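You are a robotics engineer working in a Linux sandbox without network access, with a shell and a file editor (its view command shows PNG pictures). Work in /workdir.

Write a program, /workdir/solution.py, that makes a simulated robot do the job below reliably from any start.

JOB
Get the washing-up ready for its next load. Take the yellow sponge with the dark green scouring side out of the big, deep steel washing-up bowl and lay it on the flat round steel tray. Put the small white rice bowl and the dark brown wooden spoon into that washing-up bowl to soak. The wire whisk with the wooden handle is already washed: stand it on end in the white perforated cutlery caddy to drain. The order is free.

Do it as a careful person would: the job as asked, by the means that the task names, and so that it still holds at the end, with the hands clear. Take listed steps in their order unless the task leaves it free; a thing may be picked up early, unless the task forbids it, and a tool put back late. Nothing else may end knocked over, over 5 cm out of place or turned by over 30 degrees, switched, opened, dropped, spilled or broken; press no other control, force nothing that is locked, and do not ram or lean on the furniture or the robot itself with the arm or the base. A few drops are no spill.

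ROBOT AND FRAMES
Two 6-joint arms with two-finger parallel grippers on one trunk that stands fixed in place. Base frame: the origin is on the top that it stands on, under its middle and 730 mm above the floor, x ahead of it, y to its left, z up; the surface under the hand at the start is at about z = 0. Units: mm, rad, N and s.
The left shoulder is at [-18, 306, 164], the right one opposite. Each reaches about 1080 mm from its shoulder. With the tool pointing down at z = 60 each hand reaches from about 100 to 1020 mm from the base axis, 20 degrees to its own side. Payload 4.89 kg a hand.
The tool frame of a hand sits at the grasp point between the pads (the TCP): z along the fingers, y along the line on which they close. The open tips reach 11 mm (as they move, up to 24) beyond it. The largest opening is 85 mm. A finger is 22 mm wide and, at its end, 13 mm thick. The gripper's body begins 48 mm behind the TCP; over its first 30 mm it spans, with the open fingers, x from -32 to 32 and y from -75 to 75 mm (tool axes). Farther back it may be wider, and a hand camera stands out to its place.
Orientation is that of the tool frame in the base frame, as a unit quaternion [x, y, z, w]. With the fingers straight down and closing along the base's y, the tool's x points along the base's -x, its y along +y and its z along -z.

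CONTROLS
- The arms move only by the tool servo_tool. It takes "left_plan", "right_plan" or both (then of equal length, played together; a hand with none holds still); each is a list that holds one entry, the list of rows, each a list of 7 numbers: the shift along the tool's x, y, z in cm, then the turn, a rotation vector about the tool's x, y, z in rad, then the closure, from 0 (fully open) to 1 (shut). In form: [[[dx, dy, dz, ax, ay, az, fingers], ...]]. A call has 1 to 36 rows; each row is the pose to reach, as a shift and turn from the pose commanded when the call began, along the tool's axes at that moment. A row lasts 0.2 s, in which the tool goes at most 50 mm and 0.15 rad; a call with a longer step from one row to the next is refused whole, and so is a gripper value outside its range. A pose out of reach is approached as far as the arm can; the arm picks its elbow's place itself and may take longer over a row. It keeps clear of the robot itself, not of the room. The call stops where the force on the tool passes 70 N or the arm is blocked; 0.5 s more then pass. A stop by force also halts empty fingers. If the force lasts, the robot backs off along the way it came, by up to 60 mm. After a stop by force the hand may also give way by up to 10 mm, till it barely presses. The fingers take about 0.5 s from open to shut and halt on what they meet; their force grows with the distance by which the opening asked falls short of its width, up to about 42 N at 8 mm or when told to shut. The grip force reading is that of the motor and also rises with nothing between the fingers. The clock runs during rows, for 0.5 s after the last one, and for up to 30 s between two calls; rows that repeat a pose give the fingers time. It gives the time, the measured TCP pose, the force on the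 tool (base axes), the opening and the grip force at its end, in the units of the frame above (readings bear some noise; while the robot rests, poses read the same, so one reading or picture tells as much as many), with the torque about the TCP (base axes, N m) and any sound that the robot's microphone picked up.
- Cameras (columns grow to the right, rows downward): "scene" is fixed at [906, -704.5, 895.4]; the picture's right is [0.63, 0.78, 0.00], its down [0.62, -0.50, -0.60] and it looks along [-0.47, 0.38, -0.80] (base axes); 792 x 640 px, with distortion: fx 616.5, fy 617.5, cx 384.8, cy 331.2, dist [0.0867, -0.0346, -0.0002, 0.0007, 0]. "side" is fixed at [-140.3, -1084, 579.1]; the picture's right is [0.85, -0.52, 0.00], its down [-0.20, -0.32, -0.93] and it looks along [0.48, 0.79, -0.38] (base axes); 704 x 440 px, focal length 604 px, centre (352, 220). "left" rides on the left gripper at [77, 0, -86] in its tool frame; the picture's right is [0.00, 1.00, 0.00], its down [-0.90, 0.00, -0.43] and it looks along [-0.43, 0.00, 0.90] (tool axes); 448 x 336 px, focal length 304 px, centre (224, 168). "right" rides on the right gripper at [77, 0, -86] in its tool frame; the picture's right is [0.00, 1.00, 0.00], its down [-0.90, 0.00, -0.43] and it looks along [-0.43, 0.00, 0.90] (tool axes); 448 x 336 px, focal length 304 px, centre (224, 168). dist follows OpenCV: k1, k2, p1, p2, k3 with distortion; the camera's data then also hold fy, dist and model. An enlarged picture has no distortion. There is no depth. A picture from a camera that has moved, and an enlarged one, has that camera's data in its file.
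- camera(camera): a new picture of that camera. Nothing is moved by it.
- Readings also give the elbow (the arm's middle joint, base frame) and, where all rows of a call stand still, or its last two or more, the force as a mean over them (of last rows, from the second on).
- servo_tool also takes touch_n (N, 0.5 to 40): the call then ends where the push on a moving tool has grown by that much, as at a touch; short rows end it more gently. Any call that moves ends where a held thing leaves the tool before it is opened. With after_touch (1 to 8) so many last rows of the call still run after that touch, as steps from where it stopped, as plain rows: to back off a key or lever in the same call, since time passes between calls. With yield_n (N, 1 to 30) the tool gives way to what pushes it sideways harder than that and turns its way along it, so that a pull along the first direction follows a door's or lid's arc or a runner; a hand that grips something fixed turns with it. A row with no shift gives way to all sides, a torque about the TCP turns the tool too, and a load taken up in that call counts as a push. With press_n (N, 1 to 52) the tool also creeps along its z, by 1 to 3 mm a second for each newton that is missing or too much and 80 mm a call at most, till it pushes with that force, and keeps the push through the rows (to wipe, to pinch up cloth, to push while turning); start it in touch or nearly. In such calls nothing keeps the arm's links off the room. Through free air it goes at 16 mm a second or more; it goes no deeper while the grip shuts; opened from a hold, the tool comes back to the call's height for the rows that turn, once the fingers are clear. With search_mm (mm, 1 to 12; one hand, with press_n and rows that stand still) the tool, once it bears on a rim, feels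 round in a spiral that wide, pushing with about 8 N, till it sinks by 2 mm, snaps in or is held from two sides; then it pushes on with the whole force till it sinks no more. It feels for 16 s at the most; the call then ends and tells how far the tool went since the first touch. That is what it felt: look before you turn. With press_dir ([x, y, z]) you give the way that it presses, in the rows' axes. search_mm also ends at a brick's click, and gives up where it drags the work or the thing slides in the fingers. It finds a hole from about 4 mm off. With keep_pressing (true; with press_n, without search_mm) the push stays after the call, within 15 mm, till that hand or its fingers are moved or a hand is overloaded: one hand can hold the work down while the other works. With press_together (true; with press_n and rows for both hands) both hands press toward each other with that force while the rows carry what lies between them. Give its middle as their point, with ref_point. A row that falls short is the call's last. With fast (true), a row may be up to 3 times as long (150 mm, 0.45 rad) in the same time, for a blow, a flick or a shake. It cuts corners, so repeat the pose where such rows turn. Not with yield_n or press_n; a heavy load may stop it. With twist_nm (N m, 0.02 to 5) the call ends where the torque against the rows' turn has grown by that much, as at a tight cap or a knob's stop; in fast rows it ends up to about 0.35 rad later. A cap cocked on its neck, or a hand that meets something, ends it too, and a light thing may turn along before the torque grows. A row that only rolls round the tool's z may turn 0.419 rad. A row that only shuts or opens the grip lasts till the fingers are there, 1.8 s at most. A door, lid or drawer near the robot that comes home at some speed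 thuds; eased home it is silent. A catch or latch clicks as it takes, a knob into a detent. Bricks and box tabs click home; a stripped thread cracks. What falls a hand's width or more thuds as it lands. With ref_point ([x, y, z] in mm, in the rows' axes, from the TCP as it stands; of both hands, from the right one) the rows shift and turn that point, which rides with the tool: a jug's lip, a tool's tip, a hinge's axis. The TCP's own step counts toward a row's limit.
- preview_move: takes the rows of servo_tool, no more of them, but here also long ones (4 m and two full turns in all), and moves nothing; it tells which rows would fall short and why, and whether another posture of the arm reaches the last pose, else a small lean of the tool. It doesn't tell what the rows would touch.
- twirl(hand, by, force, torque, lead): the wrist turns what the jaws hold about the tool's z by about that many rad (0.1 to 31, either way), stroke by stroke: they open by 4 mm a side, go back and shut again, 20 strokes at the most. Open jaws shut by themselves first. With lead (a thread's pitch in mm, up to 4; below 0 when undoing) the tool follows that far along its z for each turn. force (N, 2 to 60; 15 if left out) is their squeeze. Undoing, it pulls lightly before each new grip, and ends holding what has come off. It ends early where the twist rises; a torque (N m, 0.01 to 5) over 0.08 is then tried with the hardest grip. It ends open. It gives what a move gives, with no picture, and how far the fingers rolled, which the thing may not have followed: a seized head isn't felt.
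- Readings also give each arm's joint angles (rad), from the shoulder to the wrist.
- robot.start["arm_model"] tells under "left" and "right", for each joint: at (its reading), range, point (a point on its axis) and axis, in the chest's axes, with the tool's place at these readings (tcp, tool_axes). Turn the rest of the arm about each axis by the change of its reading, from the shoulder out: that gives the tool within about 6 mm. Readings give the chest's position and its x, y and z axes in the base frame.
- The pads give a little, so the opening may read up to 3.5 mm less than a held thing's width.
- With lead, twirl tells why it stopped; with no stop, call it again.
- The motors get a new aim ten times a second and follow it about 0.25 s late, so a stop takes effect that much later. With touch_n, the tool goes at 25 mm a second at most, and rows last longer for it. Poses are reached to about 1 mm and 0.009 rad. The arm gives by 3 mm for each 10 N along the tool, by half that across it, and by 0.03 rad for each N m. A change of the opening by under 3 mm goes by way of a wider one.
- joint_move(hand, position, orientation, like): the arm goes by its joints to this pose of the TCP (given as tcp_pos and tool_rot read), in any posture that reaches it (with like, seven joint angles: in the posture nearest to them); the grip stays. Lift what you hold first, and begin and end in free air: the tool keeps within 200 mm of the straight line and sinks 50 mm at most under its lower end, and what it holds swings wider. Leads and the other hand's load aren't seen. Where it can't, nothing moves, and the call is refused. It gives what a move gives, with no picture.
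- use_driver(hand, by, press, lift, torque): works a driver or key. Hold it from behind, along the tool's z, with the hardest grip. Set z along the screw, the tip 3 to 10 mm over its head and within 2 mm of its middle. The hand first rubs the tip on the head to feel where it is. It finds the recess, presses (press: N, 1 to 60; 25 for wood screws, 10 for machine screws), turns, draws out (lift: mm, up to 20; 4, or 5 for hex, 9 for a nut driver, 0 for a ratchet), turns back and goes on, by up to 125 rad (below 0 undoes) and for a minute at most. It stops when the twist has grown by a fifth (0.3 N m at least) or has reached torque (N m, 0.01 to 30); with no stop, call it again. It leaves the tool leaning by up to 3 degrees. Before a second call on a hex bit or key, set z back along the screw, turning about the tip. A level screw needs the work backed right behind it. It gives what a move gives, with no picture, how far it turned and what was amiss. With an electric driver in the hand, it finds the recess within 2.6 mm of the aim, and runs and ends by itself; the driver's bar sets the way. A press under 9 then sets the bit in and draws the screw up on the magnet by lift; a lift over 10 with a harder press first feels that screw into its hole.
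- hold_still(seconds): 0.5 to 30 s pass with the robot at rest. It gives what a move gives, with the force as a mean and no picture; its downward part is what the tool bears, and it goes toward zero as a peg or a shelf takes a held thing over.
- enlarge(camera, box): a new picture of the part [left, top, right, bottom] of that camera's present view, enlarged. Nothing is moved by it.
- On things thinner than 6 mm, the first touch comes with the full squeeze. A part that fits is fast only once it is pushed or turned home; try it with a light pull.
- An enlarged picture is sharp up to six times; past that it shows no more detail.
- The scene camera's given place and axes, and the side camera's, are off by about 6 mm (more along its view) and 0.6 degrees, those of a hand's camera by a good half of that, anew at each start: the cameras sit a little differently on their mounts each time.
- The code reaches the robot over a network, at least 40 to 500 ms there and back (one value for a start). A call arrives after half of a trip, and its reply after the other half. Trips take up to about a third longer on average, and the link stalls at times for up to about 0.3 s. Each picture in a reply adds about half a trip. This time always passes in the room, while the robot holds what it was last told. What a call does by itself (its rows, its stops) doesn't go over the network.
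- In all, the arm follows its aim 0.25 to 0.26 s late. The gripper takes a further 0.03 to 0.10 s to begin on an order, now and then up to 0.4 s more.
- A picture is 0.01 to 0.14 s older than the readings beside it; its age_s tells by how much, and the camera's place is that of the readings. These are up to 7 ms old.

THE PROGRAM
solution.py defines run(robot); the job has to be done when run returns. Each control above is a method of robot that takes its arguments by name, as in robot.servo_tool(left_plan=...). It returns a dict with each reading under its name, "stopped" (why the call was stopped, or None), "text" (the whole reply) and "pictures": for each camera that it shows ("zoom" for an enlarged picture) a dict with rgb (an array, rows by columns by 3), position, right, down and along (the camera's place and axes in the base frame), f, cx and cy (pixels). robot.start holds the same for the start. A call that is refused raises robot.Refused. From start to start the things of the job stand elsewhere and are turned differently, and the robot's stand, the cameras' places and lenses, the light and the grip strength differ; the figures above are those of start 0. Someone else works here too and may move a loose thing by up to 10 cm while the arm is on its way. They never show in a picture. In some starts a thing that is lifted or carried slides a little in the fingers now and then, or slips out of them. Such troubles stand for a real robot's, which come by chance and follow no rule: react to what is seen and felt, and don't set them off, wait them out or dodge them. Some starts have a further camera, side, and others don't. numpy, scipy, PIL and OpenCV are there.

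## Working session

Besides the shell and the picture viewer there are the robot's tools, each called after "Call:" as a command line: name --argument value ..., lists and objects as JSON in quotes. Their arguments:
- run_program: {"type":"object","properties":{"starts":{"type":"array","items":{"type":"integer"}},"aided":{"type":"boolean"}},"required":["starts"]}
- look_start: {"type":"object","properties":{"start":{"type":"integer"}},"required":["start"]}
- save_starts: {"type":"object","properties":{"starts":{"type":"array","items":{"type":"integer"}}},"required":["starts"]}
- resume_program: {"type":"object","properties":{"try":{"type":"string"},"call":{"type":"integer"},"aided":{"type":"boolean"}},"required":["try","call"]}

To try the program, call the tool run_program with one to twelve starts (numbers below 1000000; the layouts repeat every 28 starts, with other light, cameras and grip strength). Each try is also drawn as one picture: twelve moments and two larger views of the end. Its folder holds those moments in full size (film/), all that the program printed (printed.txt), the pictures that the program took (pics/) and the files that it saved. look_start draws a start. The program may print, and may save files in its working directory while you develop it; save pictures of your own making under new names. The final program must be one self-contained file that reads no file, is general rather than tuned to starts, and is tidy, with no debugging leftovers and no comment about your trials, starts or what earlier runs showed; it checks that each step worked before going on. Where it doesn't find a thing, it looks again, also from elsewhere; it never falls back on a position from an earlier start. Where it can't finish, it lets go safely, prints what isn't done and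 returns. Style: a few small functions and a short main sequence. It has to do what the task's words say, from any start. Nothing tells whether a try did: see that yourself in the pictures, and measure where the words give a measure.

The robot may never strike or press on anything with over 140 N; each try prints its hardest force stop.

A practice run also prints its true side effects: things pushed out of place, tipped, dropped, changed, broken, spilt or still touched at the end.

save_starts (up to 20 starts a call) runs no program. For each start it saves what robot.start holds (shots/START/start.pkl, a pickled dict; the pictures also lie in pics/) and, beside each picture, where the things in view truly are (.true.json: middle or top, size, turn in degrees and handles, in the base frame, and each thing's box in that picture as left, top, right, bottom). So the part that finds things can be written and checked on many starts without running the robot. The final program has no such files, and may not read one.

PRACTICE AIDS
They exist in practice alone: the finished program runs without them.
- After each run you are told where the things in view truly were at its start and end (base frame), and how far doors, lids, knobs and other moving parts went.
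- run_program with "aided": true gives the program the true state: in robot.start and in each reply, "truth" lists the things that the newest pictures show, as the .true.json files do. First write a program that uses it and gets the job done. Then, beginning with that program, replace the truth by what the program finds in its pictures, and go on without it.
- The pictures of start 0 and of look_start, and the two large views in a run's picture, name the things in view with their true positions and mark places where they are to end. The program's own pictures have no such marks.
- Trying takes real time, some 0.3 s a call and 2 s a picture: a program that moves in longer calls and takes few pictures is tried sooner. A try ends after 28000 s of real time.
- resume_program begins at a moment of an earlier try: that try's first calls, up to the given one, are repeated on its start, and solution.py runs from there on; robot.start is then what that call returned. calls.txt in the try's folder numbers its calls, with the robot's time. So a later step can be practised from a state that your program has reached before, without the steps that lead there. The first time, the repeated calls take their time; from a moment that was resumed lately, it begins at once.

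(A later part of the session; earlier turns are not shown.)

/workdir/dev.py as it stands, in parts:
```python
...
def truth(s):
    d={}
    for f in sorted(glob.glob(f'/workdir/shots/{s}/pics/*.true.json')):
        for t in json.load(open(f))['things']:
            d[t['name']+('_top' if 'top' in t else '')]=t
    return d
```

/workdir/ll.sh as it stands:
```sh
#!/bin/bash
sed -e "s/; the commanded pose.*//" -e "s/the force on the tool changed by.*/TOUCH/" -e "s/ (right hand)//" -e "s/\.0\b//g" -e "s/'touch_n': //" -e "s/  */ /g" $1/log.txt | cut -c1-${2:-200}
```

Call:
run_program --starts '[5,6,7,8,9,12,13,14,15,16,18,20]' --aided true

```text
start 5: the program ran to its end; ended at 287 s after 142 calls; force stops 0; side effects: none; picture: runs/014_start5/film.png
truly, at the start (base frame, mm): scouring sponge middle [645.0, -421.0, 41.0]; round steel tray top [585.0, -100.0, 3.0], turned -90.0 degrees; rice bowl middle [40.0, -192.0, 31.0], turned 89.0 degrees; steel washing bowl top [595.0, -427.0, 3.0], turned -90.0 degrees; wooden eating spoon middle [244.0, -141.0, 4.0], turned 112.0 degrees; wire egg whisk middle [404.0, -67.0, 9.0], turned 88.0 degrees; cutlery caddy top [291.0, -355.0, 2.0], turned -179.0 degrees; cutlery caddy middle [286.0, -355.0, 54.0], turned 180.0 degrees; round steel tray middle [585.0, -100.0, 20.0], turned -90.0 degrees; plastic cup middle [400.0, -650.0, 56.0], turned -90.0 degrees
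truly, at the end (base frame, mm): scouring sponge middle [586.0, -100.0, 24.0]; round steel tray top [585.0, -100.0, 3.0], turned -90.0 degrees; rice bowl middle [602.0, -457.0, 35.0], turned -78.0 degrees; steel washing bowl top [595.0, -427.0, 3.0], turned -90.0 degrees; wooden eating spoon middle [566.0, -410.0, 8.0], turned 90.0 degrees; wire egg whisk middle [323.0, -385.0, 102.0], turned 127.0 degrees; cutlery caddy top [294.0, -356.0, 2.0], turned -178.0 degrees; olive oil bottle middle [595.0, 355.0, 144.0], turned 90.0 degrees; measuring jug middle [500.0, 220.0, 73.0], turned 60.0 degrees; cutlery caddy middle [289.0, -356.0, 54.0], turned -179.0 degrees
spoon missed the spoon
bowl the bowl touched something on its way down
bowl the bowl touched something on its way down
bowl the bowl touched something on its way down

start 6: the program ran to its end; ended at 270 s after 128 calls; force stops 0; side effects: none; picture: runs/014_start6/film.png
truly, at the start (base frame, mm): scouring sponge middle [645.0, -521.0, 41.0]; round steel tray top [585.0, -200.0, 3.0], turned -90.0 degrees; rice bowl middle [132.0, -210.0, 31.0], turned 57.0 degrees; steel washing bowl top [595.0, -527.0, 3.0], turned -90.0 degrees; wooden eating spoon middle [300.0, -230.0, 4.0], turned -90.0 degrees; wire egg whisk middle [388.0, -246.0, 9.0], turned -90.0 degrees; cutlery caddy top [248.0, -518.0, 2.0], turned -9.0 degrees; lid middle [595.0, 255.0, 282.0], turned 90.0 degrees; measuring jug middle [500.0, 120.0, 73.0], turned 60.0 degrees; plastic cup middle [400.0, -750.0, 56.0], turned -90.0 degrees; steel washing bowl middle [595.0, -507.0, 69.0], turned -90.0 degrees; cutlery caddy middle [253.0, -519.0, 54.0], turned -10.0 degrees; olive oil bottle middle [595.0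, 255.0, 144.0], turned 90.0 degrees; round steel tray middle [585.0, -200.0, 20.0], turned -90.0 degrees
truly, at the end (base frame, mm): scouring sponge middle [586.0, -202.0, 24.0]; round steel tray top [586.0, -200.0, 3.0], turned -90.0 degrees; rice bowl middle [607.0, -484.0, 35.0], turned 132.0 degrees; steel washing bowl top [595.0, -527.0, 3.0], turned -90.0 degrees; wooden eating spoon middle [529.0, -460.0, 8.0], turned -127.0 degrees; wire egg whisk middle [260.0, -511.0, 77.0], turned -145.0 degrees; cutlery caddy top [249.0, -518.0, 2.0], turned -10.0 degrees; lid middle [595.0, 255.0, 282.0], turned 90.0 degrees; spray bottle trigger middle [198.0, 442.0, 225.0], turned to -0.0 degrees (shut 0.0, open 20.0); olive oil bottle middle [595.0, 255.0, 144.0], turned 90.0 degrees; spray bottle middle [230.0, 460.0, 135.0], turned 30.0 degrees; kitchen scale middle [460.0, 380.0, 9.0], turned 90.0 degrees; measuring jug middle [500.0, 120.0, 73.0], turned 60.0 degrees
truly, parts that move: spray bottle trigger turns from 0 (shut) to 20 (open) degrees: -0 at the start, -0 to -0 on the way, -0 at the end
bowl the bowl touched something on its way down
bowl the bowl touched something on its way down
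bowl the bowl touched something on its way down

start 7: the program ran to its end; ended at 294 s after 145 calls; force stops 0; side effects: none; picture: runs/014_start7/film.png
truly, at the start (base frame, mm): scouring sponge middle [645.0, -421.0, 41.0]; round steel tray top [585.0, -100.0, 3.0], turned -90.0 degrees; rice bowl middle [19.0, -241.0, 31.0], turned 88.0 degrees; steel washing bowl top [595.0, -427.0, 3.0], turned -90.0 degrees; wooden eating spoon middle [322.0, -226.0, 4.0], turned 148.0 degrees; wire egg whisk middle [163.0, -89.0, 9.0], turned -90.0 degrees; cutlery caddy top [256.0, -389.0, 2.0], turned 45.0 degrees; plastic cup middle [400.0, -650.0, 56.0], turned -90.0 degrees; steel washing bowl middle [595.0, -407.0, 69.0], turned -90.0 degrees; round steel tray middle [585.0, -100.0, 20.0], turned -90.0 degrees; measuring jug middle [500.0, 220.0, 73.0], turned 60.0 degrees; chopping board middle [515.0, -893.0, 160.0], turned 0.0 degrees; chopping board middle [525.0, -893.0, 160.0], turned 0.0 degrees; mug middle [780.0, 182.0, 48.0], turned -90.0 degrees; olive oil bottle middle [595.0, 355.0, 144.0], turned 90.0 degrees
truly, at the end (base frame, mm): scouring sponge middle [584.0, -100.0, 24.0]; round steel tray top [585.0, -100.0, 3.0], turned -90.0 degrees; rice bowl middle [576.0, -399.0, 35.0], turned -132.0 degrees; steel washing bowl top [595.0, -427.0, 3.0], turned -90.0 degrees; wooden eating spoon middle [547.0, -434.0, 8.0], turned 117.0 degrees; wire egg whisk middle [300.0, -389.0, 102.0], turned -171.0 degrees; cutlery caddy top [258.0, -388.0, 2.0], turned 47.0 degrees; olive oil bottle middle [595.0, 355.0, 144.0], turned 90.0 degrees; measuring jug middle [500.0, 220.0, 73.0], turned 60.0 degrees; cutlery caddy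 middle [261.0, -384.0, 54.0], turned 46.0 degrees
whisk missed the whisk
bowl the bowl touched something on its way down
bowl the bowl touched something on its way down
bowl the bowl touched something on its way down

start 8: the program ran to its end; ended at 335 s after 178 calls; force stops 0; side effects: none; picture: runs/014_start8/film.png
truly, at the start (base frame, mm): scouring sponge middle [645.0, -421.0, 41.0]; round steel tray top [712.0, -62.0, 3.0], turned 84.0 degrees; rice bowl middle [130.0, -239.0, 31.0], turned 119.0 degrees; steel washing bowl top [595.0, -427.0, 3.0], turned -90.0 degrees; wooden eating spoon middle [349.0, -57.0, 4.0], turned -89.0 degrees; wire egg whisk middle [476.0, -42.0, 9.0], turned -117.0 degrees; cutlery caddy top [343.0, -236.0, 2.0], turned -111.0 degrees; steel washing bowl middle [595.0, -407.0, 69.0], turned -90.0 degrees; plastic cup middle [400.0, -650.0, 56.0], turned -90.0 degrees; lid middle [595.0, 355.0, 282.0], turned 90.0 degrees; cutlery caddy middle [341.0, -241.0, 54.0], turned -112.0 degrees; measuring jug middle [500.0, 220.0, 73.0], turned 60.0 degrees
truly, at the end (base frame, mm): scouring sponge middle [710.0, -63.0, 24.0]; round steel tray top [712.0, -62.0, 3.0], turned 85.0 degrees; rice bowl middle [606.0, -406.0, 35.0], turned 75.0 degrees; steel washing bowl top [595.0, -427.0, 3.0], turned -90.0 degrees; wooden eating spoon middle [547.0, -240.0, 3.0], turned -179.0 degrees; wire egg whisk middle [429.0, -124.0, 10.0], turned -123.0 degrees; cutlery caddy top [343.0, -236.0, 2.0], turned -111.0 degrees; lid middle [595.0, 355.0, 282.0], turned 90.0 degrees; olive oil bottle middle [595.0, 355.0, 144.0], turned 90.0 degrees; measuring jug middle [500.0, 220.0, 73.0], turned 60.0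 degrees; cutlery caddy middle [341.0, -241.0, 54.0], turned -112.0 degrees
whisk the arm did not arrive (stopped in row 9 (right hand): the held thing left the tool; the c
whisk missed the whisk
whisk missed the whisk
spoon the arm did not arrive (stopped in row 13 (right hand): the held thing left the tool; the 
spoon no room to grasp the spoon
spoon no room to grasp the spoon
bowl the bowl touched something on its way down
bowl the bowl touched something on its way down
bowl the bowl touched something on its way down

start 9: the program ran to its end; ended at 251 s after 134 calls; force stops 0; side effects: none; picture: runs/014_start9/film.png
truly, at the start (base frame, mm): scouring sponge middle [645.0, -421.0, 41.0]; round steel tray top [585.0, -100.0, 3.0], turned -90.0 degrees; rice bowl middle [144.0, -167.0, 31.0], turned -39.0 degrees; steel washing bowl top [595.0, -427.0, 3.0], turned -90.0 degrees; wooden eating spoon middle [300.0, -130.0, 4.0], turned -90.0 degrees; wire egg whisk middle [289.0, 24.0, 9.0], turned 179.0 degrees; cutlery caddy top [288.0, -349.0, 2.0], turned 105.0 degrees; lid middle [595.0, 355.0, 282.0], turned 90.0 degrees; cutlery caddy middle [287.0, -344.0, 54.0], turned 104.0 degrees; measuring jug middle [500.0, 220.0, 73.0], turned 60.0 degrees; round steel tray middle [585.0, -100.0, 20.0], turned -90.0 degrees; plastic cup middle [400.0, -650.0, 56.0], turned -90.0 degrees
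truly, at the end (base frame, mm): scouring sponge middle [588.0, -100.0, 24.0]; round steel tray top [585.0, -100.0, 3.0], turned -90.0 degrees; rice bowl middle [603.0, -387.0, 35.0], turned 15.0 degrees; steel washing bowl top [595.0, -427.0, 3.0], turned -90.0 degrees; wooden eating spoon middle [567.0, -353.0, 8.0], turned -144.0 degrees; wire egg whisk middle [325.0, -371.0, 102.0], turned 162.0 degrees; cutlery caddy top [289.0, -349.0, 2.0], turned 106.0 degrees; lid middle [595.0, 355.0, 282.0], turned 90.0 degrees; olive oil bottle middle [595.0, 355.0, 144.0], turned 90.0 degrees; spray bottle trigger middle [198.0, 542.0, 225.0], turned to -0.0 degrees (shut 0.0, open 20.0); measuring jug middle [500.0, 220.0, 73.0], turned 60.0 degrees; cutlery caddy middle [288.0, -344.0, 54.0], turned 105.0 degrees
truly, parts that move: spray bottle trigger turns from 0 (shut) to 20 (open) degrees: -0 at the start, -0 to -0 on the way, -0 at the end
bowl the arm did not arrive (stopped in row 8 (right hand): the held thing left the tool; the c
bowl the bowl touched something on its way down
bowl the bowl touched something on its way down

start 12: the program ran to its end; ended at 245 s after 124 calls; force stops 0; side effects: none; picture: runs/014_start12/film.png
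truly, at the start (base frame, mm): scouring sponge middle [645.0, -421.0, 41.0]; round steel tray top [585.0, -100.0, 3.0], turned -90.0 degrees; rice bowl middle [-24.0, -172.0, 31.0], turned 45.0 degrees; steel washing bowl top [595.0, -427.0, 3.0], turned -90.0 degrees; wooden eating spoon middle [300.0, -130.0, 4.0], turned -90.0 degrees; wire egg whisk middle [403.0, -67.0, 9.0], turned -85.0 degrees; cutlery caddy top [335.0, -294.0, 2.0], turned 178.0 degrees; round steel tray middle [585.0, -100.0, 20.0], turned -90.0 degrees; cutlery caddy middle [330.0, -294.0, 54.0], turned 177.0 degrees; steel washing bowl middle [595.0, -407.0, 69.0], turned -90.0 degrees; measuring jug middle [500.0, 220.0, 73.0], turned 60.0 degrees; lid middle [595.0, 355.0, 282.0], turned 90.0 degrees; plastic cup middle [400.0, -650.0, 56.0], turned -90.0 degrees
truly, at the end (base frame, mm): scouring sponge middle [588.0, -101.0, 24.0]; round steel tray top [585.0, -100.0, 3.0], turned -90.0 degrees; rice bowl middle [578.0, -420.0, 35.0], turned -133.0 degrees; wooden eating spoon middle [586.0, -358.0, 8.0], turned -142.0 degrees; wire egg whisk middle [330.0, -283.0, 77.0], turned -54.0 degrees; cutlery caddy top [338.0, -291.0, 2.0], turned 177.0 degrees; lid middle [595.0, 355.0, 282.0], turned 90.0 degrees; olive oil bottle middle [595.0, 355.0, 144.0], turned 90.0 degrees; spray bottle trigger middle [198.0, 542.0, 225.0], turned to -0.0 degrees (shut 0.0, open 20.0); measuring jug middle [500.0, 220.0, 73.0], turned 60.0 degrees; cutlery caddy middle [333.0, -291.0, 54.0], turned 176.0 degrees
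truly, parts that move: spray bottle trigger turns from 0 (shut) to 20 (open) degrees: -0 at the start, -0 to -0 on the way, -0 at the end
spoon the spoon touched something on its way down
bowl the bowl touched something on its way down
bowl the bowl touched something on its way down
bowl the bowl touched something on its way down

start 13: the program ran to its end; ended at 272 s after 124 calls; force stops 0; side effects: none; picture: runs/014_start13/film.png
truly, at the start (base frame, mm): scouring sponge middle [645.0, -421.0, 41.0]; round steel tray top [585.0, -100.0, 3.0], turned -90.0 degrees; rice bowl middle [159.0, -172.0, 31.0], turned 96.0 degrees; steel washing bowl top [595.0, -427.0, 3.0], turned -90.0 degrees; wooden eating spoon middle [140.0, -290.0, 4.0], turned -179.0 degrees; wire egg whisk middle [353.0, -60.0, 9.0], turned 47.0 degrees; cutlery caddy top [287.0, -493.0, 2.0], turned 87.0 degrees; steel washing bowl middle [595.0, -407.0, 69.0], turned -90.0 degrees; plastic cup middle [400.0, -650.0, 56.0], turned -90.0 degrees; cutlery caddy middle [287.0, -488.0, 54.0], turned 86.0 degrees; round steel tray middle [585.0, -100.0, 20.0], turned -90.0 degrees; measuring jug middle [500.0, 220.0, 73.0], turned 60.0 degrees; lid middle [595.0, 355.0, 282.0], turned 90.0 degrees
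truly, at the end (base frame, mm): scouring sponge middle [585.0, -100.0, 24.0]; round steel tray top [585.0, -100.0, 3.0], turned -90.0 degrees; rice bowl middle [618.0, -391.0, 35.0], turned 125.0 degrees; steel washing bowl top [595.0, -427.0, 3.0], turned -90.0 degrees; wooden eating spoon middle [591.0, -343.0, 8.0], turned -170.0 degrees; wire egg whisk middle [266.0, -478.0, 81.0], turned -119.0 degrees; cutlery caddy top [274.0, -490.0, 2.0], turned 85.0 degrees; lid middle [595.0, 355.0, 282.0], turned 90.0 degrees; olive oil bottle middle [595.0, 355.0, 144.0], turned 90.0 degrees; spray bottle trigger middle [198.0, 542.0, 225.0], turned to -0.0 degrees (shut 0.0, open 20.0); measuring jug middle [500.0, 220.0, 73.0], turned 60.0 degrees
truly, parts that move: spray bottle trigger turns from 0 (shut) to 20 (open) degrees: -0 at the start, -0 to -0 on the way, -0 at the end
bowl the bowl touched something on its way down
bowl the bowl touched something on its way down
bowl the bowl touched something on its way down

start 14: the program ran to its end; ended at 244 s after 123 calls; force stops 0; side effects: none; picture: runs/014_start14/film.png
truly, at the start (base frame, mm): scouring sponge middle [645.0, -521.0, 41.0]; round steel tray top [685.0, -160.0, 3.0], turned 5.0 degrees; rice bowl middle [98.0, -183.0, 31.0], turned 18.0 degrees; steel washing bowl top [595.0, -527.0, 3.0], turned -90.0 degrees; wooden eating spoon middle [308.0, -341.0, 4.0], turned 96.0 degrees; wire egg whisk middle [388.0, -246.0, 9.0], turned -90.0 degrees; measuring jug middle [500.0, 120.0, 73.0], turned 60.0 degrees; steel washing bowl middle [595.0, -507.0, 69.0], turned -90.0 degrees; cutlery caddy middle [274.0, -568.0, 54.0], turned 28.0 degrees; olive oil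 bottle middle [595.0, 255.0, 144.0], turned 90.0 degrees
truly, at the end (base frame, mm): scouring sponge middle [685.0, -160.0, 24.0]; round steel tray top [685.0, -160.0, 3.0], turned 5.0 degrees; rice bowl middle [98.0, -183.0, 31.0], turned 18.0 degrees; steel washing bowl top [595.0, -527.0, 3.0], turned -90.0 degrees; wooden eating spoon middle [575.0, -523.0, 8.0], turned 69.0 degrees; wire egg whisk middle [311.0, -584.0, 102.0], turned 171.0 degrees; olive oil bottle middle [595.0, 255.0, 144.0], turned 90.0 degrees; kitchen scale middle [460.0, 380.0, 9.0], turned 90.0 degrees; measuring jug middle [500.0, 120.0, 73.0], turned 60.0 degrees
spoon the spoon touched something on its way down
spoon the spoon touched something on its way down
spoon the spoon touched something on its way down
bowl the spoon touched something on its way down
bowl the spoon touched something on its way down
bowl the spoon touched something on its way down

start 15: the program ran to its end; ended at 232 s after 123 calls; force stops 0; side effects: none; picture: runs/014_start15/film.png
truly, at the start (base frame, mm): scouring sponge middle [645.0, -471.0, 41.0]; round steel tray top [585.0, -150.0, 3.0], turned -90.0 degrees; rice bowl middle [159.0, -141.0, 31.0], turned -121.0 degrees; steel washing bowl top [595.0, -477.0, 3.0], turned -90.0 degrees; wooden eating spoon middle [313.0, -163.0, 4.0], turned 77.0 degrees; wire egg whisk middle [388.0, -196.0, 9.0], turned -90.0 degrees; cutlery caddy top [318.0, -353.0, 2.0], turned -91.0 degrees; plastic cup middle [400.0, -700.0, 56.0], turned -90.0 degrees; lid middle [595.0, 305.0, 282.0], turned 90.0 degrees; chopping board middle [516.0, -943.0, 160.0], turned 0.0 degrees; measuring jug middle [500.0, 170.0, 73.0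], turned 60.0 degrees; chopping board middle [525.0, -943.0, 160.0], turned 0.0 degrees; steel washing bowl middle [595.0, -457.0, 69.0], turned -90.0 degrees; round steel tray middle [585.0, -150.0, 20.0], turned -90.0 degrees
truly, at the end (base frame, mm): scouring sponge middle [589.0, -151.0, 24.0]; round steel tray top [585.0, -150.0, 3.0], turned -90.0 degrees; rice bowl middle [578.0, -442.0, 39.0], turned 34.0 degrees; steel washing bowl top [595.0, -477.0, 3.0], turned -90.0 degrees; wooden eating spoon middle [580.0, -460.0, 8.0], turned 55.0 degrees; wire egg whisk middle [289.0, -327.0, 102.0], turned -178.0 degrees; lid middle [595.0, 305.0, 282.0], turned 90.0 degrees; spray bottle trigger middle [198.0, 492.0, 225.0], turned to -0.0 degrees (shut 0.0, open 20.0); olive oil bottle middle [595.0, 305.0, 144.0], turned 90.0 degrees; measuring jug middle [500.0, 170.0, 73.0], turned 60.0 degrees; cutlery caddy middle [317.0, -358.0, 54.0], turned -91.0 degrees; spray bottle middle [230.0, 510.0, 135.0], turned 30.0 degrees
truly, parts that move: spray bottle trigger turns from 0 (shut) to 20 (open) degrees: -0 at the start, -0 to -0 on the way, -0 at the end
spoon the spoon touched something on its way down
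bowl the bowl touched something on its way down
bowl the bowl touched something on its way down
bowl the bowl touched something on its way down

start 16: the program ran to its end; ended at 308 s after 140 calls; force stops 0; side effects: none; picture: runs/014_start16/film.png
truly, at the start (base frame, mm): scouring sponge middle [645.0, -421.0, 41.0]; round steel tray top [585.0, -100.0, 3.0], turned -90.0 degrees; rice bowl middle [198.0, -47.0, 31.0], turned -40.0 degrees; steel washing bowl top [595.0, -427.0, 3.0], turned -90.0 degrees; wooden eating spoon middle [335.0, -107.0, 4.0], turned -98.0 degrees; wire egg whisk middle [388.0, -146.0, 9.0], turned -90.0 degrees; cutlery caddy top [234.0, -278.0, 2.0], turned 22.0 degrees; cutlery caddy middle [239.0, -276.0, 54.0], turned 21.0 degrees; lid middle [595.0, 355.0, 282.0], turned 90.0 degrees; measuring jug middle [500.0, 220.0, 73.0], turned 60.0 degrees; round steel tray middle [585.0, -100.0, 20.0], turned -90.0 degrees; steel washing bowl middle [595.0, -407.0, 69.0], turned -90.0 degrees; plastic cup middle [400.0, -650.0, 56.0], turned -90.0 degrees
truly, at the end (base frame, mm): scouring sponge middle [583.0, -101.0, 24.0]; round steel tray top [585.0, -100.0, 3.0], turned -90.0 degrees; rice bowl middle [595.0, -385.0, 35.0], turned 21.0 degrees; steel washing bowl top [595.0, -427.0, 3.0], turned -90.0 degrees; wooden eating spoon middle [587.0, -327.0, 8.0], turned -177.0 degrees; wire egg whisk middle [252.0, -291.0, 81.0], turned -144.0 degrees; lid middle [595.0, 355.0, 282.0], turned 90.0 degrees; olive oil bottle middle [595.0, 355.0, 144.0], turned 90.0 degrees; spray bottle trigger middle [198.0, 542.0, 225.0], turned to -0.0 degrees (shut 0.0, open 20.0); cutlery caddy middle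 [243.0, -282.0, 54.0], turned 19.0 degrees; measuring jug middle [500.0, 220.0, 73.0], turned 60.0 degrees
truly, parts that move: spray bottle trigger turns from 0 (shut) to 20 (open) degrees: -0 at the start, -0 to -0 on the way, -0 at the end
whisk the whisk has moved
bowl the bowl touched something on its way down
bowl the bowl touched something on its way down
bowl the bowl touched something on its way down

start 18: the program ran to its end; ended at 251 s after 123 calls; force stops 0; side effects: none; picture: runs/014_start18/film.png
truly, at the start (base frame, mm): scouring sponge middle [645.0, -421.0, 41.0]; round steel tray top [585.0, -100.0, 3.0], turned -90.0 degrees; rice bowl middle [-11.0, -163.0, 31.0], turned 24.0 degrees; steel washing bowl top [595.0, -427.0, 3.0], turned -90.0 degrees; wooden eating spoon middle [239.0, -235.0, 4.0], turned -1.0 degrees; wire egg whisk middle [370.0, -49.0, 9.0], turned 71.0 degrees; cutlery caddy top [308.0, -342.0, 2.0], turned 151.0 degrees; plastic cup middle [400.0, -650.0, 56.0], turned -90.0 degrees; round steel tray middle [585.0, -100.0, 20.0], turned -90.0 degrees; steel washing bowl middle [595.0, -407.0, 69.0], turned -90.0 degrees; measuring jug middle [500.0, 220.0, 73.0], turned 60.0 degrees; chopping board middle [515.0, -893.0, 160.0], turned 0.0 degrees; chopping board middle [525.0, -893.0, 160.0], turned 0.0 degrees; cutlery caddy middle [304.0, -340.0, 54.0], turned 150.0 degrees
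truly, at the end (base frame, mm): scouring sponge middle [586.0, -100.0, 24.0]; round steel tray top [585.0, -100.0, 3.0], turned -90.0 degrees; rice bowl middle [627.0, -376.0, 40.0], turned 39.0 degrees; steel washing bowl top [595.0, -427.0, 3.0], turned -90.0 degrees; wooden eating spoon middle [605.0, -382.0, 8.0], turned -16.0 degrees; wire egg whisk middle [349.0, -333.0, 102.0], turned -159.0 degrees; cutlery caddy top [308.0, -342.0, 2.0], turned 151.0 degrees; lid middle [595.0, 355.0, 282.0], turned 90.0 degrees; olive oil bottle middle [595.0, 355.0, 144.0], turned 90.0 degrees; spray bottle trigger middle [198.0, 542.0, 225.0], turned to -0.0 degrees (shut 0.0, open 20.0); measuring jug middle [500.0, 220.0, 73.0], turned 60.0 degrees
truly, parts that move: spray bottle trigger turns from 0 (shut) to 20 (open) degrees: -0 at the start, -0 to -0 on the way, -0 at the end
bowl the bowl touched something on its way down
bowl the bowl touched something on its way down
bowl the bowl touched something on its way down

start 20: the program ran to its end; ended at 298 s after 147 calls; force stops 0; side effects: none; picture: runs/014_start20/film.png
truly, at the start (base frame, mm): scouring sponge middle [645.0, -421.0, 41.0]; round steel tray top [585.0, -100.0, 3.0], turned -90.0 degrees; rice bowl middle [80.0, -211.0, 31.0], turned -144.0 degrees; steel washing bowl top [595.0, -427.0, 3.0], turned -90.0 degrees; wooden eating spoon middle [225.0, -89.0, 4.0], turned -91.0 degrees; wire egg whisk middle [291.0, -44.0, 9.0], turned -78.0 degrees; cutlery caddy top [216.0, -382.0, 2.0], turned 53.0 degrees; steel washing bowl middle [595.0, -407.0, 69.0], turned -90.0 degrees; round steel tray middle [585.0, -100.0, 20.0], turned -90.0 degrees; cutlery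 caddy middle [219.0, -378.0, 54.0], turned 52.0 degrees; plastic cup middle [400.0, -650.0, 56.0], turned -90.0 degrees; measuring jug middle [500.0, 220.0, 73.0], turned 60.0 degrees
truly, at the end (base frame, mm): scouring sponge middle [583.0, -99.0, 24.0]; round steel tray top [585.0, -100.0, 3.0], turned -90.0 degrees; rice bowl middle [595.0, -390.0, 35.0], turned -97.0 degrees; steel washing bowl top [595.0, -427.0, 3.0], turned -90.0 degrees; wooden eating spoon middle [584.0, -344.0, 8.0], turned -159.0 degrees; wire egg whisk middle [259.0, -378.0, 92.0], turned -166.0 degrees; cutlery caddy top [220.0, -382.0, 2.0], turned 53.0 degrees; measuring jug middle [500.0, 220.0, 73.0], turned 60.0 degrees; cutlery caddy middle [223.0, -378.0, 54.0], turned 52.0 degrees
spoon the arm did not arrive (stopped in row 9 (right hand): the held thing left the tool; the c
bowl the bowl touched something on its way down
bowl the bowl touched something on its way down
bowl the bowl touched something on its way down
```

```bash
cd /workdir && ./ll.sh runs/014_start5 170 | sed -n '/===== bowl/,$p' | head -40; echo; ./ll.sh runs/014_start5 170 | sed -n '/===== whisk/,/===== spoon/p'
```

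```text
===== bowl
 214.4 23 [9.3, -199.4, 220.6] F [0.1, -0.5, 0.2] gap 85.1 0 
 look ['basin', 'tray', 'caddy', 'bowl', 'spoon', 'whisk', 'sponge']
 221.3 20 [104, -191.4, 193.7] F [0.6, 1.5, 0.3] gap 35.5 0 
 look ['basin', 'tray', 'caddy', 'bowl', 'spoon', 'whisk', 'sponge']
 225.7 16 {4} [102.3, -192.1, 113.5] F [0.5, 0, 0.6] gap 35.5 0 
 look ['basin', 'tray', 'caddy', 'bowl', 'spoon', 'whisk', 'sponge']
 228.8 11 {4} [104.3, -191.8, 59.5] F [-0.7, 0.2, -0.1] gap 35.5 0.1 
 230.3 3 [103.9, -191.1, 61.3] F [-0.4, -0.1, 4.9] gap 6.3 23.6 
 HELD bowl centre in tool [ 1. 56. 42.]
 look ['basin', 'tray', 'caddy', 'spoon', 'whisk', 'sponge']
 233.3 10 [103, -189.5, 221.7] F [1.8, 3.9, -4.2] gap 5.7 24.3 
 HELD bowl centre in tool [-18. 48. 54.]
 look ['basin', 'tray', 'caddy', 'spoon', 'whisk', 'sponge']
 237.6 16 [358.1, -216.4, 236.2] F [0.2, -0.7, -3.5] gap 3.4 22.2 
 241.3 15 [556.7, -418.4, 221] F [0, 0.7, -2.6] gap 3.4 22.3 
 HELD bowl centre in tool [-16. 52. 50.]
 look ['basin', 'tray', 'caddy', 'spoon', 'whisk', 'sponge']
 245.8 18 {4} [557.1, -416.7, 131.2] F [0.4, 0.3, -1.6] gap 3.4 21.9 
 HELD bowl centre in tool [-16. 52. 50.]
 look ['basin', 'tray', 'caddy', 'spoon', 'whisk', 'sponge']
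 249.3 12 {4} [557.6, -417, 81.4] F [-1.4, 0.4, 0.5] gap 3.4 21.8 stopped in row 12: TOUCH
RETRY the bowl touched something on its way down
 HELD bowl centre in tool [-15. 54. 49.]
 look ['basin', 'tray', 'caddy', 'spoon', 'whisk', 'sponge']
 252.1 9 [558.1, -417.8, 221.6] F [-0.3, 0.1, -1.9] gap 3.4 21.9 
===== bowl
 253.7 4 [558.2, -417.7, 221.1] F [-0.3, -0.4, -2.4] gap 3.4 21.9 
 HELD bowl centre in tool [-16. 53. 50.]
 look ['basin', 'tray', 'caddy', 'spoon', 'whisk', 'sponge']
 258.3 18 {4} [556, -416.5, 131.4] F [0, -0.4, -2.1] gap 3.4 21.5 
 HELD bowl centre in tool [-16. 52. 50.]
 look ['basin', 'tray', 'caddy', 'spoon', 'whisk', 'sponge']
 261.7 12 {4} [557.6, -418.2, 82] F [-0.2, 0.4, 0.1] gap 3.4 21.8 stopped in row 12: TOUCH
RETRY the bowl touched something on its way down
 HELD bowl centre in tool [-15. 53. 49.]
 look ['basin', 'tray', 'caddy', 'spoon', 'whisk', 'sponge']
 264.5 9 [556.3, -418.4, 222.2] F [-0.2, 0.2, -1.2] gap 3.4 22.1 
===== bowl
 266.3 4 [558.4, -416.7, 221.3] F [-0.2, 0, -2.1] gap 3.4 21.7 

===== whisk
 72.9 9 [404.4, -99.2, 220.1] F [0.2, 0.5, 0.3] gap 85.2 0.1 
 look ['basin', 'tray', 'caddy', 'bowl', 'spoon', 'whisk', 'sponge']
 76.4 7 [399.3, -145.2, 189.7] F [-0.6, -0.2, 0.4] gap 33.5 0.1 
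 look ['basin', 'tray', 'caddy', 'bowl', 'spoon', 'whisk', 'sponge']
 81.7 22 {4} [399.7, -144.8, 82.2] F [-0.4, -0.3, -0.1] gap 33.5 0.1 
 look ['basin', 'tray', 'caddy', 'bowl', 'spoon', 'whisk', 'sponge']
 84.6 10 {4} [398, -145.6, 32.9] F [-0.6, 1, -0.6] gap 33.5 0 
 86.4 11 {3} [399.3, -145.8, 27.9] F [-0.5, -0.7, 0.7] gap 33.5 0.2 stopped in row 6: TOUCH
 88.1 3 [399.3, -145.9, 28.1] F [0.7, 0.6, 0.3] gap 17.7 24.6 
 HELD whisk centre in tool [43. 1. 68.] yaw 88 tilt 11 expected yaw 88 tilt 0 centre [43. -1. 69.]
 look ['basin', 'tray', 'caddy', 'bowl', 'spoon', 'sponge']
 91.1 10 [397.6, -144.5, 192.5] F [0, 0.4, -0.4] gap 17.7 25.1 
 HELD whisk centre in tool [43. 2. 69.] yaw 88 tilt 11 expected yaw 88 tilt 0 centre [43. -1. 69.]
 look ['basin', 'tray', 'caddy', 'bowl', 'spoon', 'sponge']
 94.6 13 [302.8, -386, 244.9] F [-0.3, -0.3, -0.4] gap 17.7 24.4 
 HELD whisk centre in tool [43. 1. 69.] yaw 110 tilt 19 expected yaw 110 tilt 20 centre [43. -1. 69.]
 look ['basin', 'tray', 'caddy', 'bowl', 'spoon', 'sponge']
 99.5 19 [314.1, -352.1, 335.7] F [0.6, 0.6, 0] gap 17.7 24.9 
 HELD whisk centre in tool [43. 2. 69.] yaw 126 tilt 88 expected yaw 134 tilt 85 centre [43. -1. 69.]
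 look ['basin', 'tray', 'caddy', 'bowl', 'spoon', 'sponge']
 104.4 20 {4} [313.5, -350.9, 238.9] F [0.1, 0.6, -0.3] gap 17.7 24.5 
 HELD whisk centre in tool [42. 2. 69.] yaw 126 tilt 88 expected yaw 134 tilt 85 centre [43. -1. 69.]
 look ['basin', 'tray', 'caddy', 'bowl', 'spoon', 'sponge']
 107.8 12 {4} [312.8, -352.8, 184] F [-0.1, 0.2, -0.1] gap 17.7 25.2 
 111.3 14 {4} [336.8, -374.2, 182.3] F [0.6, 1, -0.2] gap 17.7 24.5 
 112.3 14 {2} [337, -374.1, 181.8] F [0.4, 0.8, 0.6] gap 17.7 24.8 stopped in row 2: TOUCH
 HELD whisk centre in tool [43. 2. 69.] yaw 126 tilt 88 expected yaw 135 tilt 84 centre [43. -1. 69.]
 MOVED caddy [ 286. -355. 54.] -> {'centre': [289, -356, 54], 'yaw': -179, 'tilt': 0, 'foot_top_z': [0, 107]}
 look ['basin', 'tray', 'caddy', 'bowl', 'spoon', 'sponge']
 114.1 3 [337, -374, 181.8] F [0.2, -0.2, -0.4] gap 33.8 0.1 
 116 6 [357.2, -349, 214.4] F [-1.4, -0.3, -0.7] gap 33.8 0.1 
 117.3 3 [357.1, -349, 234.2] F [0.7, 0.1, -0.1] gap 33.8 0.1 
 122 17 [340.3, -315.9, 217] F [-0.3, 1.1, -0.5] gap 85.1 0.1 
 126 17 [319.7, -286.2, 200.5] F [-0.5, -0.4, -0.2] gap 85.1 0.1 
 MOVED whisk [404. -67. 9.] -> {'centre': [323, -385, 102], 'yaw': 127, 'tilt': 88, 'foot_top_z': [13, 192]}
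 look ['basin', 'tray', 'caddy', 'bowl', 'spoon', 'whisk', 'sponge']
===== spoon
```

View /workdir/runs/014_start5/film.png

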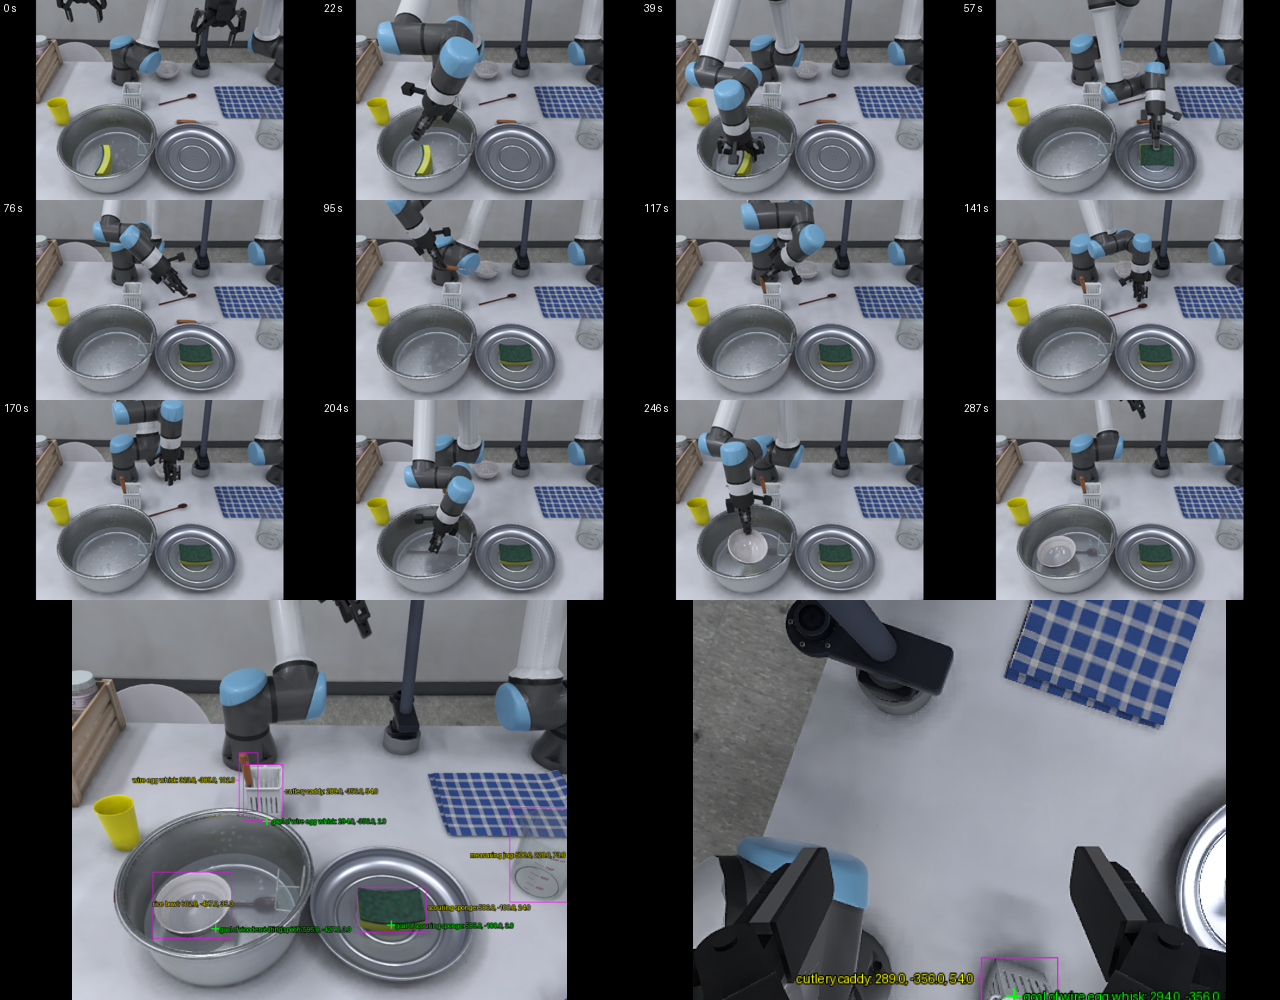

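```bash
cd /workdir && for s in 5 6 7 8 9 12 13 14 15 16 18 20; do echo "--- $s"; ./ll.sh runs/014_start$s 150 | grep -E "MOVED|RETRY|=====|heard|sound" | grep -v "bowl touched\|===== bowl" | sed -e "s/'centre'://; s/'foot_top_z'//; s/'corners.*//" | cut -c1-130; done 2>&1 | head -190
```

```text
--- 5
===== sponge
 MOVED sponge [ 645. -421. 41.] -> { [586, -100, 24], 
===== whisk
 MOVED caddy [ 286. -355. 54.] -> { [289, -356, 54], 'yaw': -179, 'tilt': 0, : [0, 107]}
 MOVED whisk [404. -67. 9.] -> { [323, -385, 102], 'yaw': 127, 'tilt': 88, : [13, 192]}
===== spoon
RETRY missed the spoon
 MOVED spoon [ 244. -141. 4.] -> { [324, -192, 4], 'yaw': 114, 'tilt': 0, : [0, 7]}
 MOVED caddy [ 291. -355. 2.] -> {'top': [294, -356, 2], 'yaw': -178}
===== spoon
 MOVED spoon [ 324. -192. 4.] -> { [566, -410, 8], 'yaw': 90, 'tilt': 0, : [4, 11]}
 280.2 11 [586.8, -328.2, 489.2] F [0.7, -0.3, 0.2] gap 84.9 0.1 ['heard: thud']
--- 6
===== sponge
 MOVED sponge [ 645. -521. 41.] -> { [585, -202, 24], 
===== whisk
 MOVED whisk [ 388. -246. 9.] -> { [260, -511, 77], 'yaw': -145, 'tilt': 120, : [-1, 155]}
===== spoon
 MOVED spoon [ 300. -230. 4.] -> { [577, -486, 8], 'yaw': -135, 'tilt': 0, : [4, 11]}
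 262.2 22 [577.6, -274.9, 489] F [0.8, 0.8, 1.2] gap 85.1 0 ['heard: thud']
 MOVED spoon [ 577. -486. 8.] -> { [529, -460, 8], 'yaw': -127, 'tilt': 0, : [4, 11]}
--- 7
===== sponge
 MOVED sponge [ 645. -421. 41.] -> { [584, -100, 24], 
===== whisk
RETRY missed the whisk
 MOVED whisk [163. -89. 9.] -> { [235, -63, 9], 'yaw': -69, 'tilt': 0, : [0, 18]}
===== whisk
 MOVED caddy [ 259. -386. 54.] -> { [261, -384, 54], 'yaw': 46, 'tilt': 0, : [0, 107]}
 MOVED whisk [235. -63. 9.] -> { [300, -389, 102], 'yaw': -171, 'tilt': 91, : [13, 192]}
===== spoon
 MOVED spoon [ 322. -226. 4.] -> { [572, -424, 8], 'yaw': 120, 'tilt': 0, : [4, 11]}
 286.9 12 [579.8, -325.8, 488.7] F [0.2, -0.6, -0.7] gap 85.3 0 ['heard: thud']
 MOVED spoon [ 572. -424. 8.] -> { [547, -434, 8], 'yaw': 117, 'tilt': 0, : [4, 11]}
--- 8
===== sponge
 MOVED sponge [ 645. -421. 41.] -> { [710, -63, 24], 
===== whisk
RETRY the arm did not arrive (stopped in row 9: the held thing left the tool
 MOVED whisk [476. -42. 9.] -> { [429, -124, 10], 'yaw': -123, 'tilt': 45, : [-4, 23]}
===== whisk
RETRY missed the whisk
===== whisk
RETRY missed the whisk
===== spoon
 214.5 18 [544.2, -249.6, 218.3] F [-0.3, 0.5, -0.1] gap 0 31.7 stopped in row 13: the held thing left the tool; the comm ['heard:
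RETRY the arm did not arrive (stopped in row 13: the held thing left the tool
 MOVED spoon [349. -57. 4.] -> { [547, -240, 3], 'yaw': -179, 'tilt': 179, : [-2, 8]}
===== spoon
RETRY no room to grasp the spoon
===== spoon
RETRY no room to grasp the spoon
 327.8 11 [601.9, -331.9, 488.4] F [-0.1, 0.3, 0.7] gap 84.9 0.1 ['heard: thud']
--- 9
===== sponge
 MOVED sponge [ 645. -421. 41.] -> { [588, -100, 24], 
===== whisk
 MOVED whisk [289. 24. 9.] -> { [325, -371, 102], 'yaw': 162, 'tilt': 91, : [13, 192]}
===== spoon
 MOVED spoon [ 300. -130. 4.] -> { [585, -382, 8], 'yaw': -150, 'tilt': 0, : [4, 11]}
RETRY the arm did not arrive (stopped in row 8: the held thing left the tool
 MOVED bowl [ 144. -167. 31.] -> { [192, -140, 31], 'yaw': -42, 'tilt': 0, : [0, 61]}
 245.5 17 [602.6, -333.8, 488.6] F [0.1, 0.5, 0.3] gap 84.9 0.1 ['heard: thud']
 MOVED spoon [ 585. -382. 8.] -> { [567, -353, 8], 'yaw': -144, 'tilt': 0, : [4, 11]}
--- 12
===== sponge
 MOVED sponge [ 645. -421. 41.] -> { [588, -101, 24], 
===== whisk
 MOVED caddy [ 330. -294. 54.] -> { [335, -292, 54], 'yaw': 175, 'tilt': 0, : [0, 107]}
 MOVED whisk [403. -67. 9.] -> { [330, -283, 77], 'yaw': -54, 'tilt': 125, : [-2, 155]}
===== spoon
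RETRY the spoon touched something on its way down
 MOVED spoon [ 300. -130. 4.] -> { [586, -358, 8], 'yaw': -142, 'tilt': 0, : [4, 11]}
 MOVED caddy [ 335. -294. 2.] -> {'top': [338, -291, 2], 'yaw': 177}
 236.2 12 [580, -326.1, 488.2] F [-0.4, -0.1, 1] gap 85.1 0 ['heard: thud']
--- 13
===== sponge
 MOVED sponge [ 645. -421. 41.] -> { [585, -100, 24], 
===== whisk
 MOVED caddy [ 287. -488. 54.] -> { [274, -485, 54], 'yaw': 84, 'tilt': 0, : [0, 107]}
 MOVED whisk [353. -60. 9.] -> { [266, -478, 81], 'yaw': -119, 'tilt': 120, : [-1, 163]}
===== spoon
 MOVED caddy [ 287. -493. 2.] -> {'top': [274, -490, 2], 'yaw': 85}
 MOVED spoon [ 140. -290. 4.] -> { [597, -380, 8], 'yaw': 180, 'tilt': 0, : [4, 11]}
 264.1 11 [610.6, -332.1, 487.7] F [0, 0.2, -0.1] gap 85.2 0.1 ['heard: thud']
 MOVED spoon [ 597. -380. 8.] -> { [591, -343, 8], 'yaw': -170, 'tilt': 0, : [4, 11]}
--- 14
===== sponge
 MOVED sponge [ 645. -521. 41.] -> { [685, -160, 24], 
===== whisk
 MOVED whisk [ 388. -246. 9.] -> { [311, -584, 102], 'yaw': 171, 'tilt': 91, : [13, 192]}
===== spoon
RETRY the spoon touched something on its way down
===== spoon
RETRY the spoon touched something on its way down
===== spoon
RETRY the spoon touched something on its way down
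RETRY the spoon touched something on its way down
RETRY the spoon touched something on its way down
RETRY the spoon touched something on its way down
 237 13 [578.8, -275.2, 490.3] F [0.7, 0, 0.2] gap 85.3 0.1 ['heard: thud']
--- 15
===== sponge
 MOVED sponge [ 645. -471. 41.] -> { [589, -151, 24], 
===== whisk
 MOVED whisk [ 388. -196. 9.] -> { [289, -327, 102], 'yaw': -178, 'tilt': 91, : [13, 191]}
===== spoon
RETRY the spoon touched something on its way down
 MOVED spoon [ 313. -163. 4.] -> { [580, -460, 8], 'yaw': 55, 'tilt': 0, : [4, 11]}
 225.4 12 [578.6, -323.9, 484.6] F [0, 0.1, 0.2] gap 85.2 0 ['heard: thud']
--- 16
===== sponge
 MOVED sponge [ 645. -421. 41.] -> { [583, -101, 24], 
===== whisk
 MOVED whisk [ 388. -146. 9.] -> { [375, -245, 9], 'yaw': -91, 'tilt': 0, : [0, 18]}
RETRY the whisk has moved
===== whisk
 MOVED caddy [ 239. -276. 54.] -> { [243, -282, 54], 'yaw': 19, 'tilt': 0, : [0, 107]}
 MOVED whisk [ 375. -245. 9.] -> { [252, -291, 81], 'yaw': -144, 'tilt': 120, : [0, 162]}
===== spoon
 MOVED spoon [ 335. -107. 4.] -> { [598, -379, 8], 'yaw': 180, 'tilt': 0, : [4, 11]}
 MOVED caddy [ 234. -278. 2.] -> {'top': [238, -283, 2], 'yaw': 20}
 299.9 22 [590.4, -267.6, 489.6] F [-0.7, -0.1, -0.8] gap 85.2 0.2 ['heard: thud']
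 MOVED spoon [ 598. -379. 8.] -> { [587, -327, 8], 'yaw': -177, 'tilt': 0, : [4, 11]}
--- 18
===== sponge
 MOVED sponge [ 645. -421. 41.] -> { [586, -100, 24], 
===== whisk
 MOVED whisk [370. -49. 9.] -> { [349, -333, 102], 'yaw': -159, 'tilt': 90, : [13, 192]}
===== spoon
 MOVED spoon [ 239. -235. 4.] -> { [599, -380, 8], 'yaw': -15, 'tilt': 0, : [4, 11]}
 242.3 12 [569.3, -284.3, 490.5] F [0, 0.6, -0.2] gap 84.8 0 ['heard: thud']
 MOVED spoon [ 599. -380. 8.] -> { [605, -382, 8], 'yaw': -16, 'tilt': 0, : [4, 11]}
--- 20
===== sponge
 MOVED sponge [ 645. -421. 41.] -> { [583, -99, 24], 
===== whisk
 MOVED caddy [ 219. -378. 54.] -> { [223, -378, 54], 'yaw': 52, 'tilt': 0, : [0, 107]}
 MOVED whisk [291. -44. 9.] -> { [259, -378, 92], 'yaw': -166, 'tilt': 91, : [3, 182]}
===== spoon
RETRY the arm did not arrive (stopped in row 9: the held thing left the tool
 MOVED spoon [225. -89. 4.] -> { [260, -80, 4], 'yaw': -98, 'tilt': 0, : [0, 7]}
 MOVED caddy [ 216. -382. 2.] -> {'top': [220, -382, 2], 'yaw': 53}
===== spoon
 MOVED spoon [260. -80. 4.] -> { [592, -378, 8], 'yaw': -165, 'tilt': 0, : [4, 11]}
 290.9 23 [577.9, -275.2, 489.3] F [0.1, 0.5, 0.7] gap 84.7 0 ['heard: thud']
 MOVED spoon [ 592. -378. 8.] -> { [584, -344, 8], 'yaw': -159, 'tilt': 0, : [4, 11]}
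```

```bash
cd /workdir && ls runs/014_start5/pics | head -80 | tr '\n' ' '; python3 -c "
import json
for l in open('runs/014_start5/truth.jsonl'):
    d=json.loads(l)
    for t in d['truth']:
        if 'whisk' in t['name'] or 'caddy' in t['name'] or 'tray' in t['name']: print(t)
    break
"
```

```text
000_left.json 000_left.png 000_right.json 000_right.png 000_scene.json 000_scene.png 000_side.json 000_side.png 004_right.json 004_right.png 006_right.json 006_right.png 009_right.json 009_right.png 012_right.json 012_right.png 017_right.json 017_right.png 019_right.json 019_right.png 023_right.json 023_right.png 025_right.json 025_right.png 028_right.json 028_right.png 031_right.json 031_right.png 036_right.json 036_right.png 043_right.json 043_right.png 045_right.json 045_right.png 048_right.json 048_right.png 051_right.json 051_right.png 056_right.json 056_right.png 058_right.json 058_right.png 061_right.json 061_right.png 063_right.json 063_right.png 066_right.json 066_right.png 071_right.json 071_right.png 079_right.json 079_right.png 081_right.json 081_right.png 084_right.json 084_right.png 086_right.json 086_right.png 091_right.json 091_right.png 096_right.json 096_right.png 099_right.json 099_right.png 101_right.json 101_right.png 103_right.json 103_right.png 106_right.json 106_right.png 108_right.json 108_right.png 113_right.json 113_right.png 115_right.json 115_right.png 117_right.json 117_right.png 120_right.json 120_right.png {'name': 'round steel tray', 'top': [585.0, -100.0, 3.0], 'size': [170.0, 170.0], 'yaw': -90.0}
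{'name': 'wire egg whisk', 'centre': [404.0, -67.0, 9.0], 'size': [178.0, 21.0, 18.0], 'yaw': 88.0, 'tilt': 0, 'foot_top_z': [0.0, 18.0]}
{'name': 'cutlery caddy', 'top': [291.0, -355.0, 2.0], 'size': [64.0, 64.0], 'yaw': -179.0}
```

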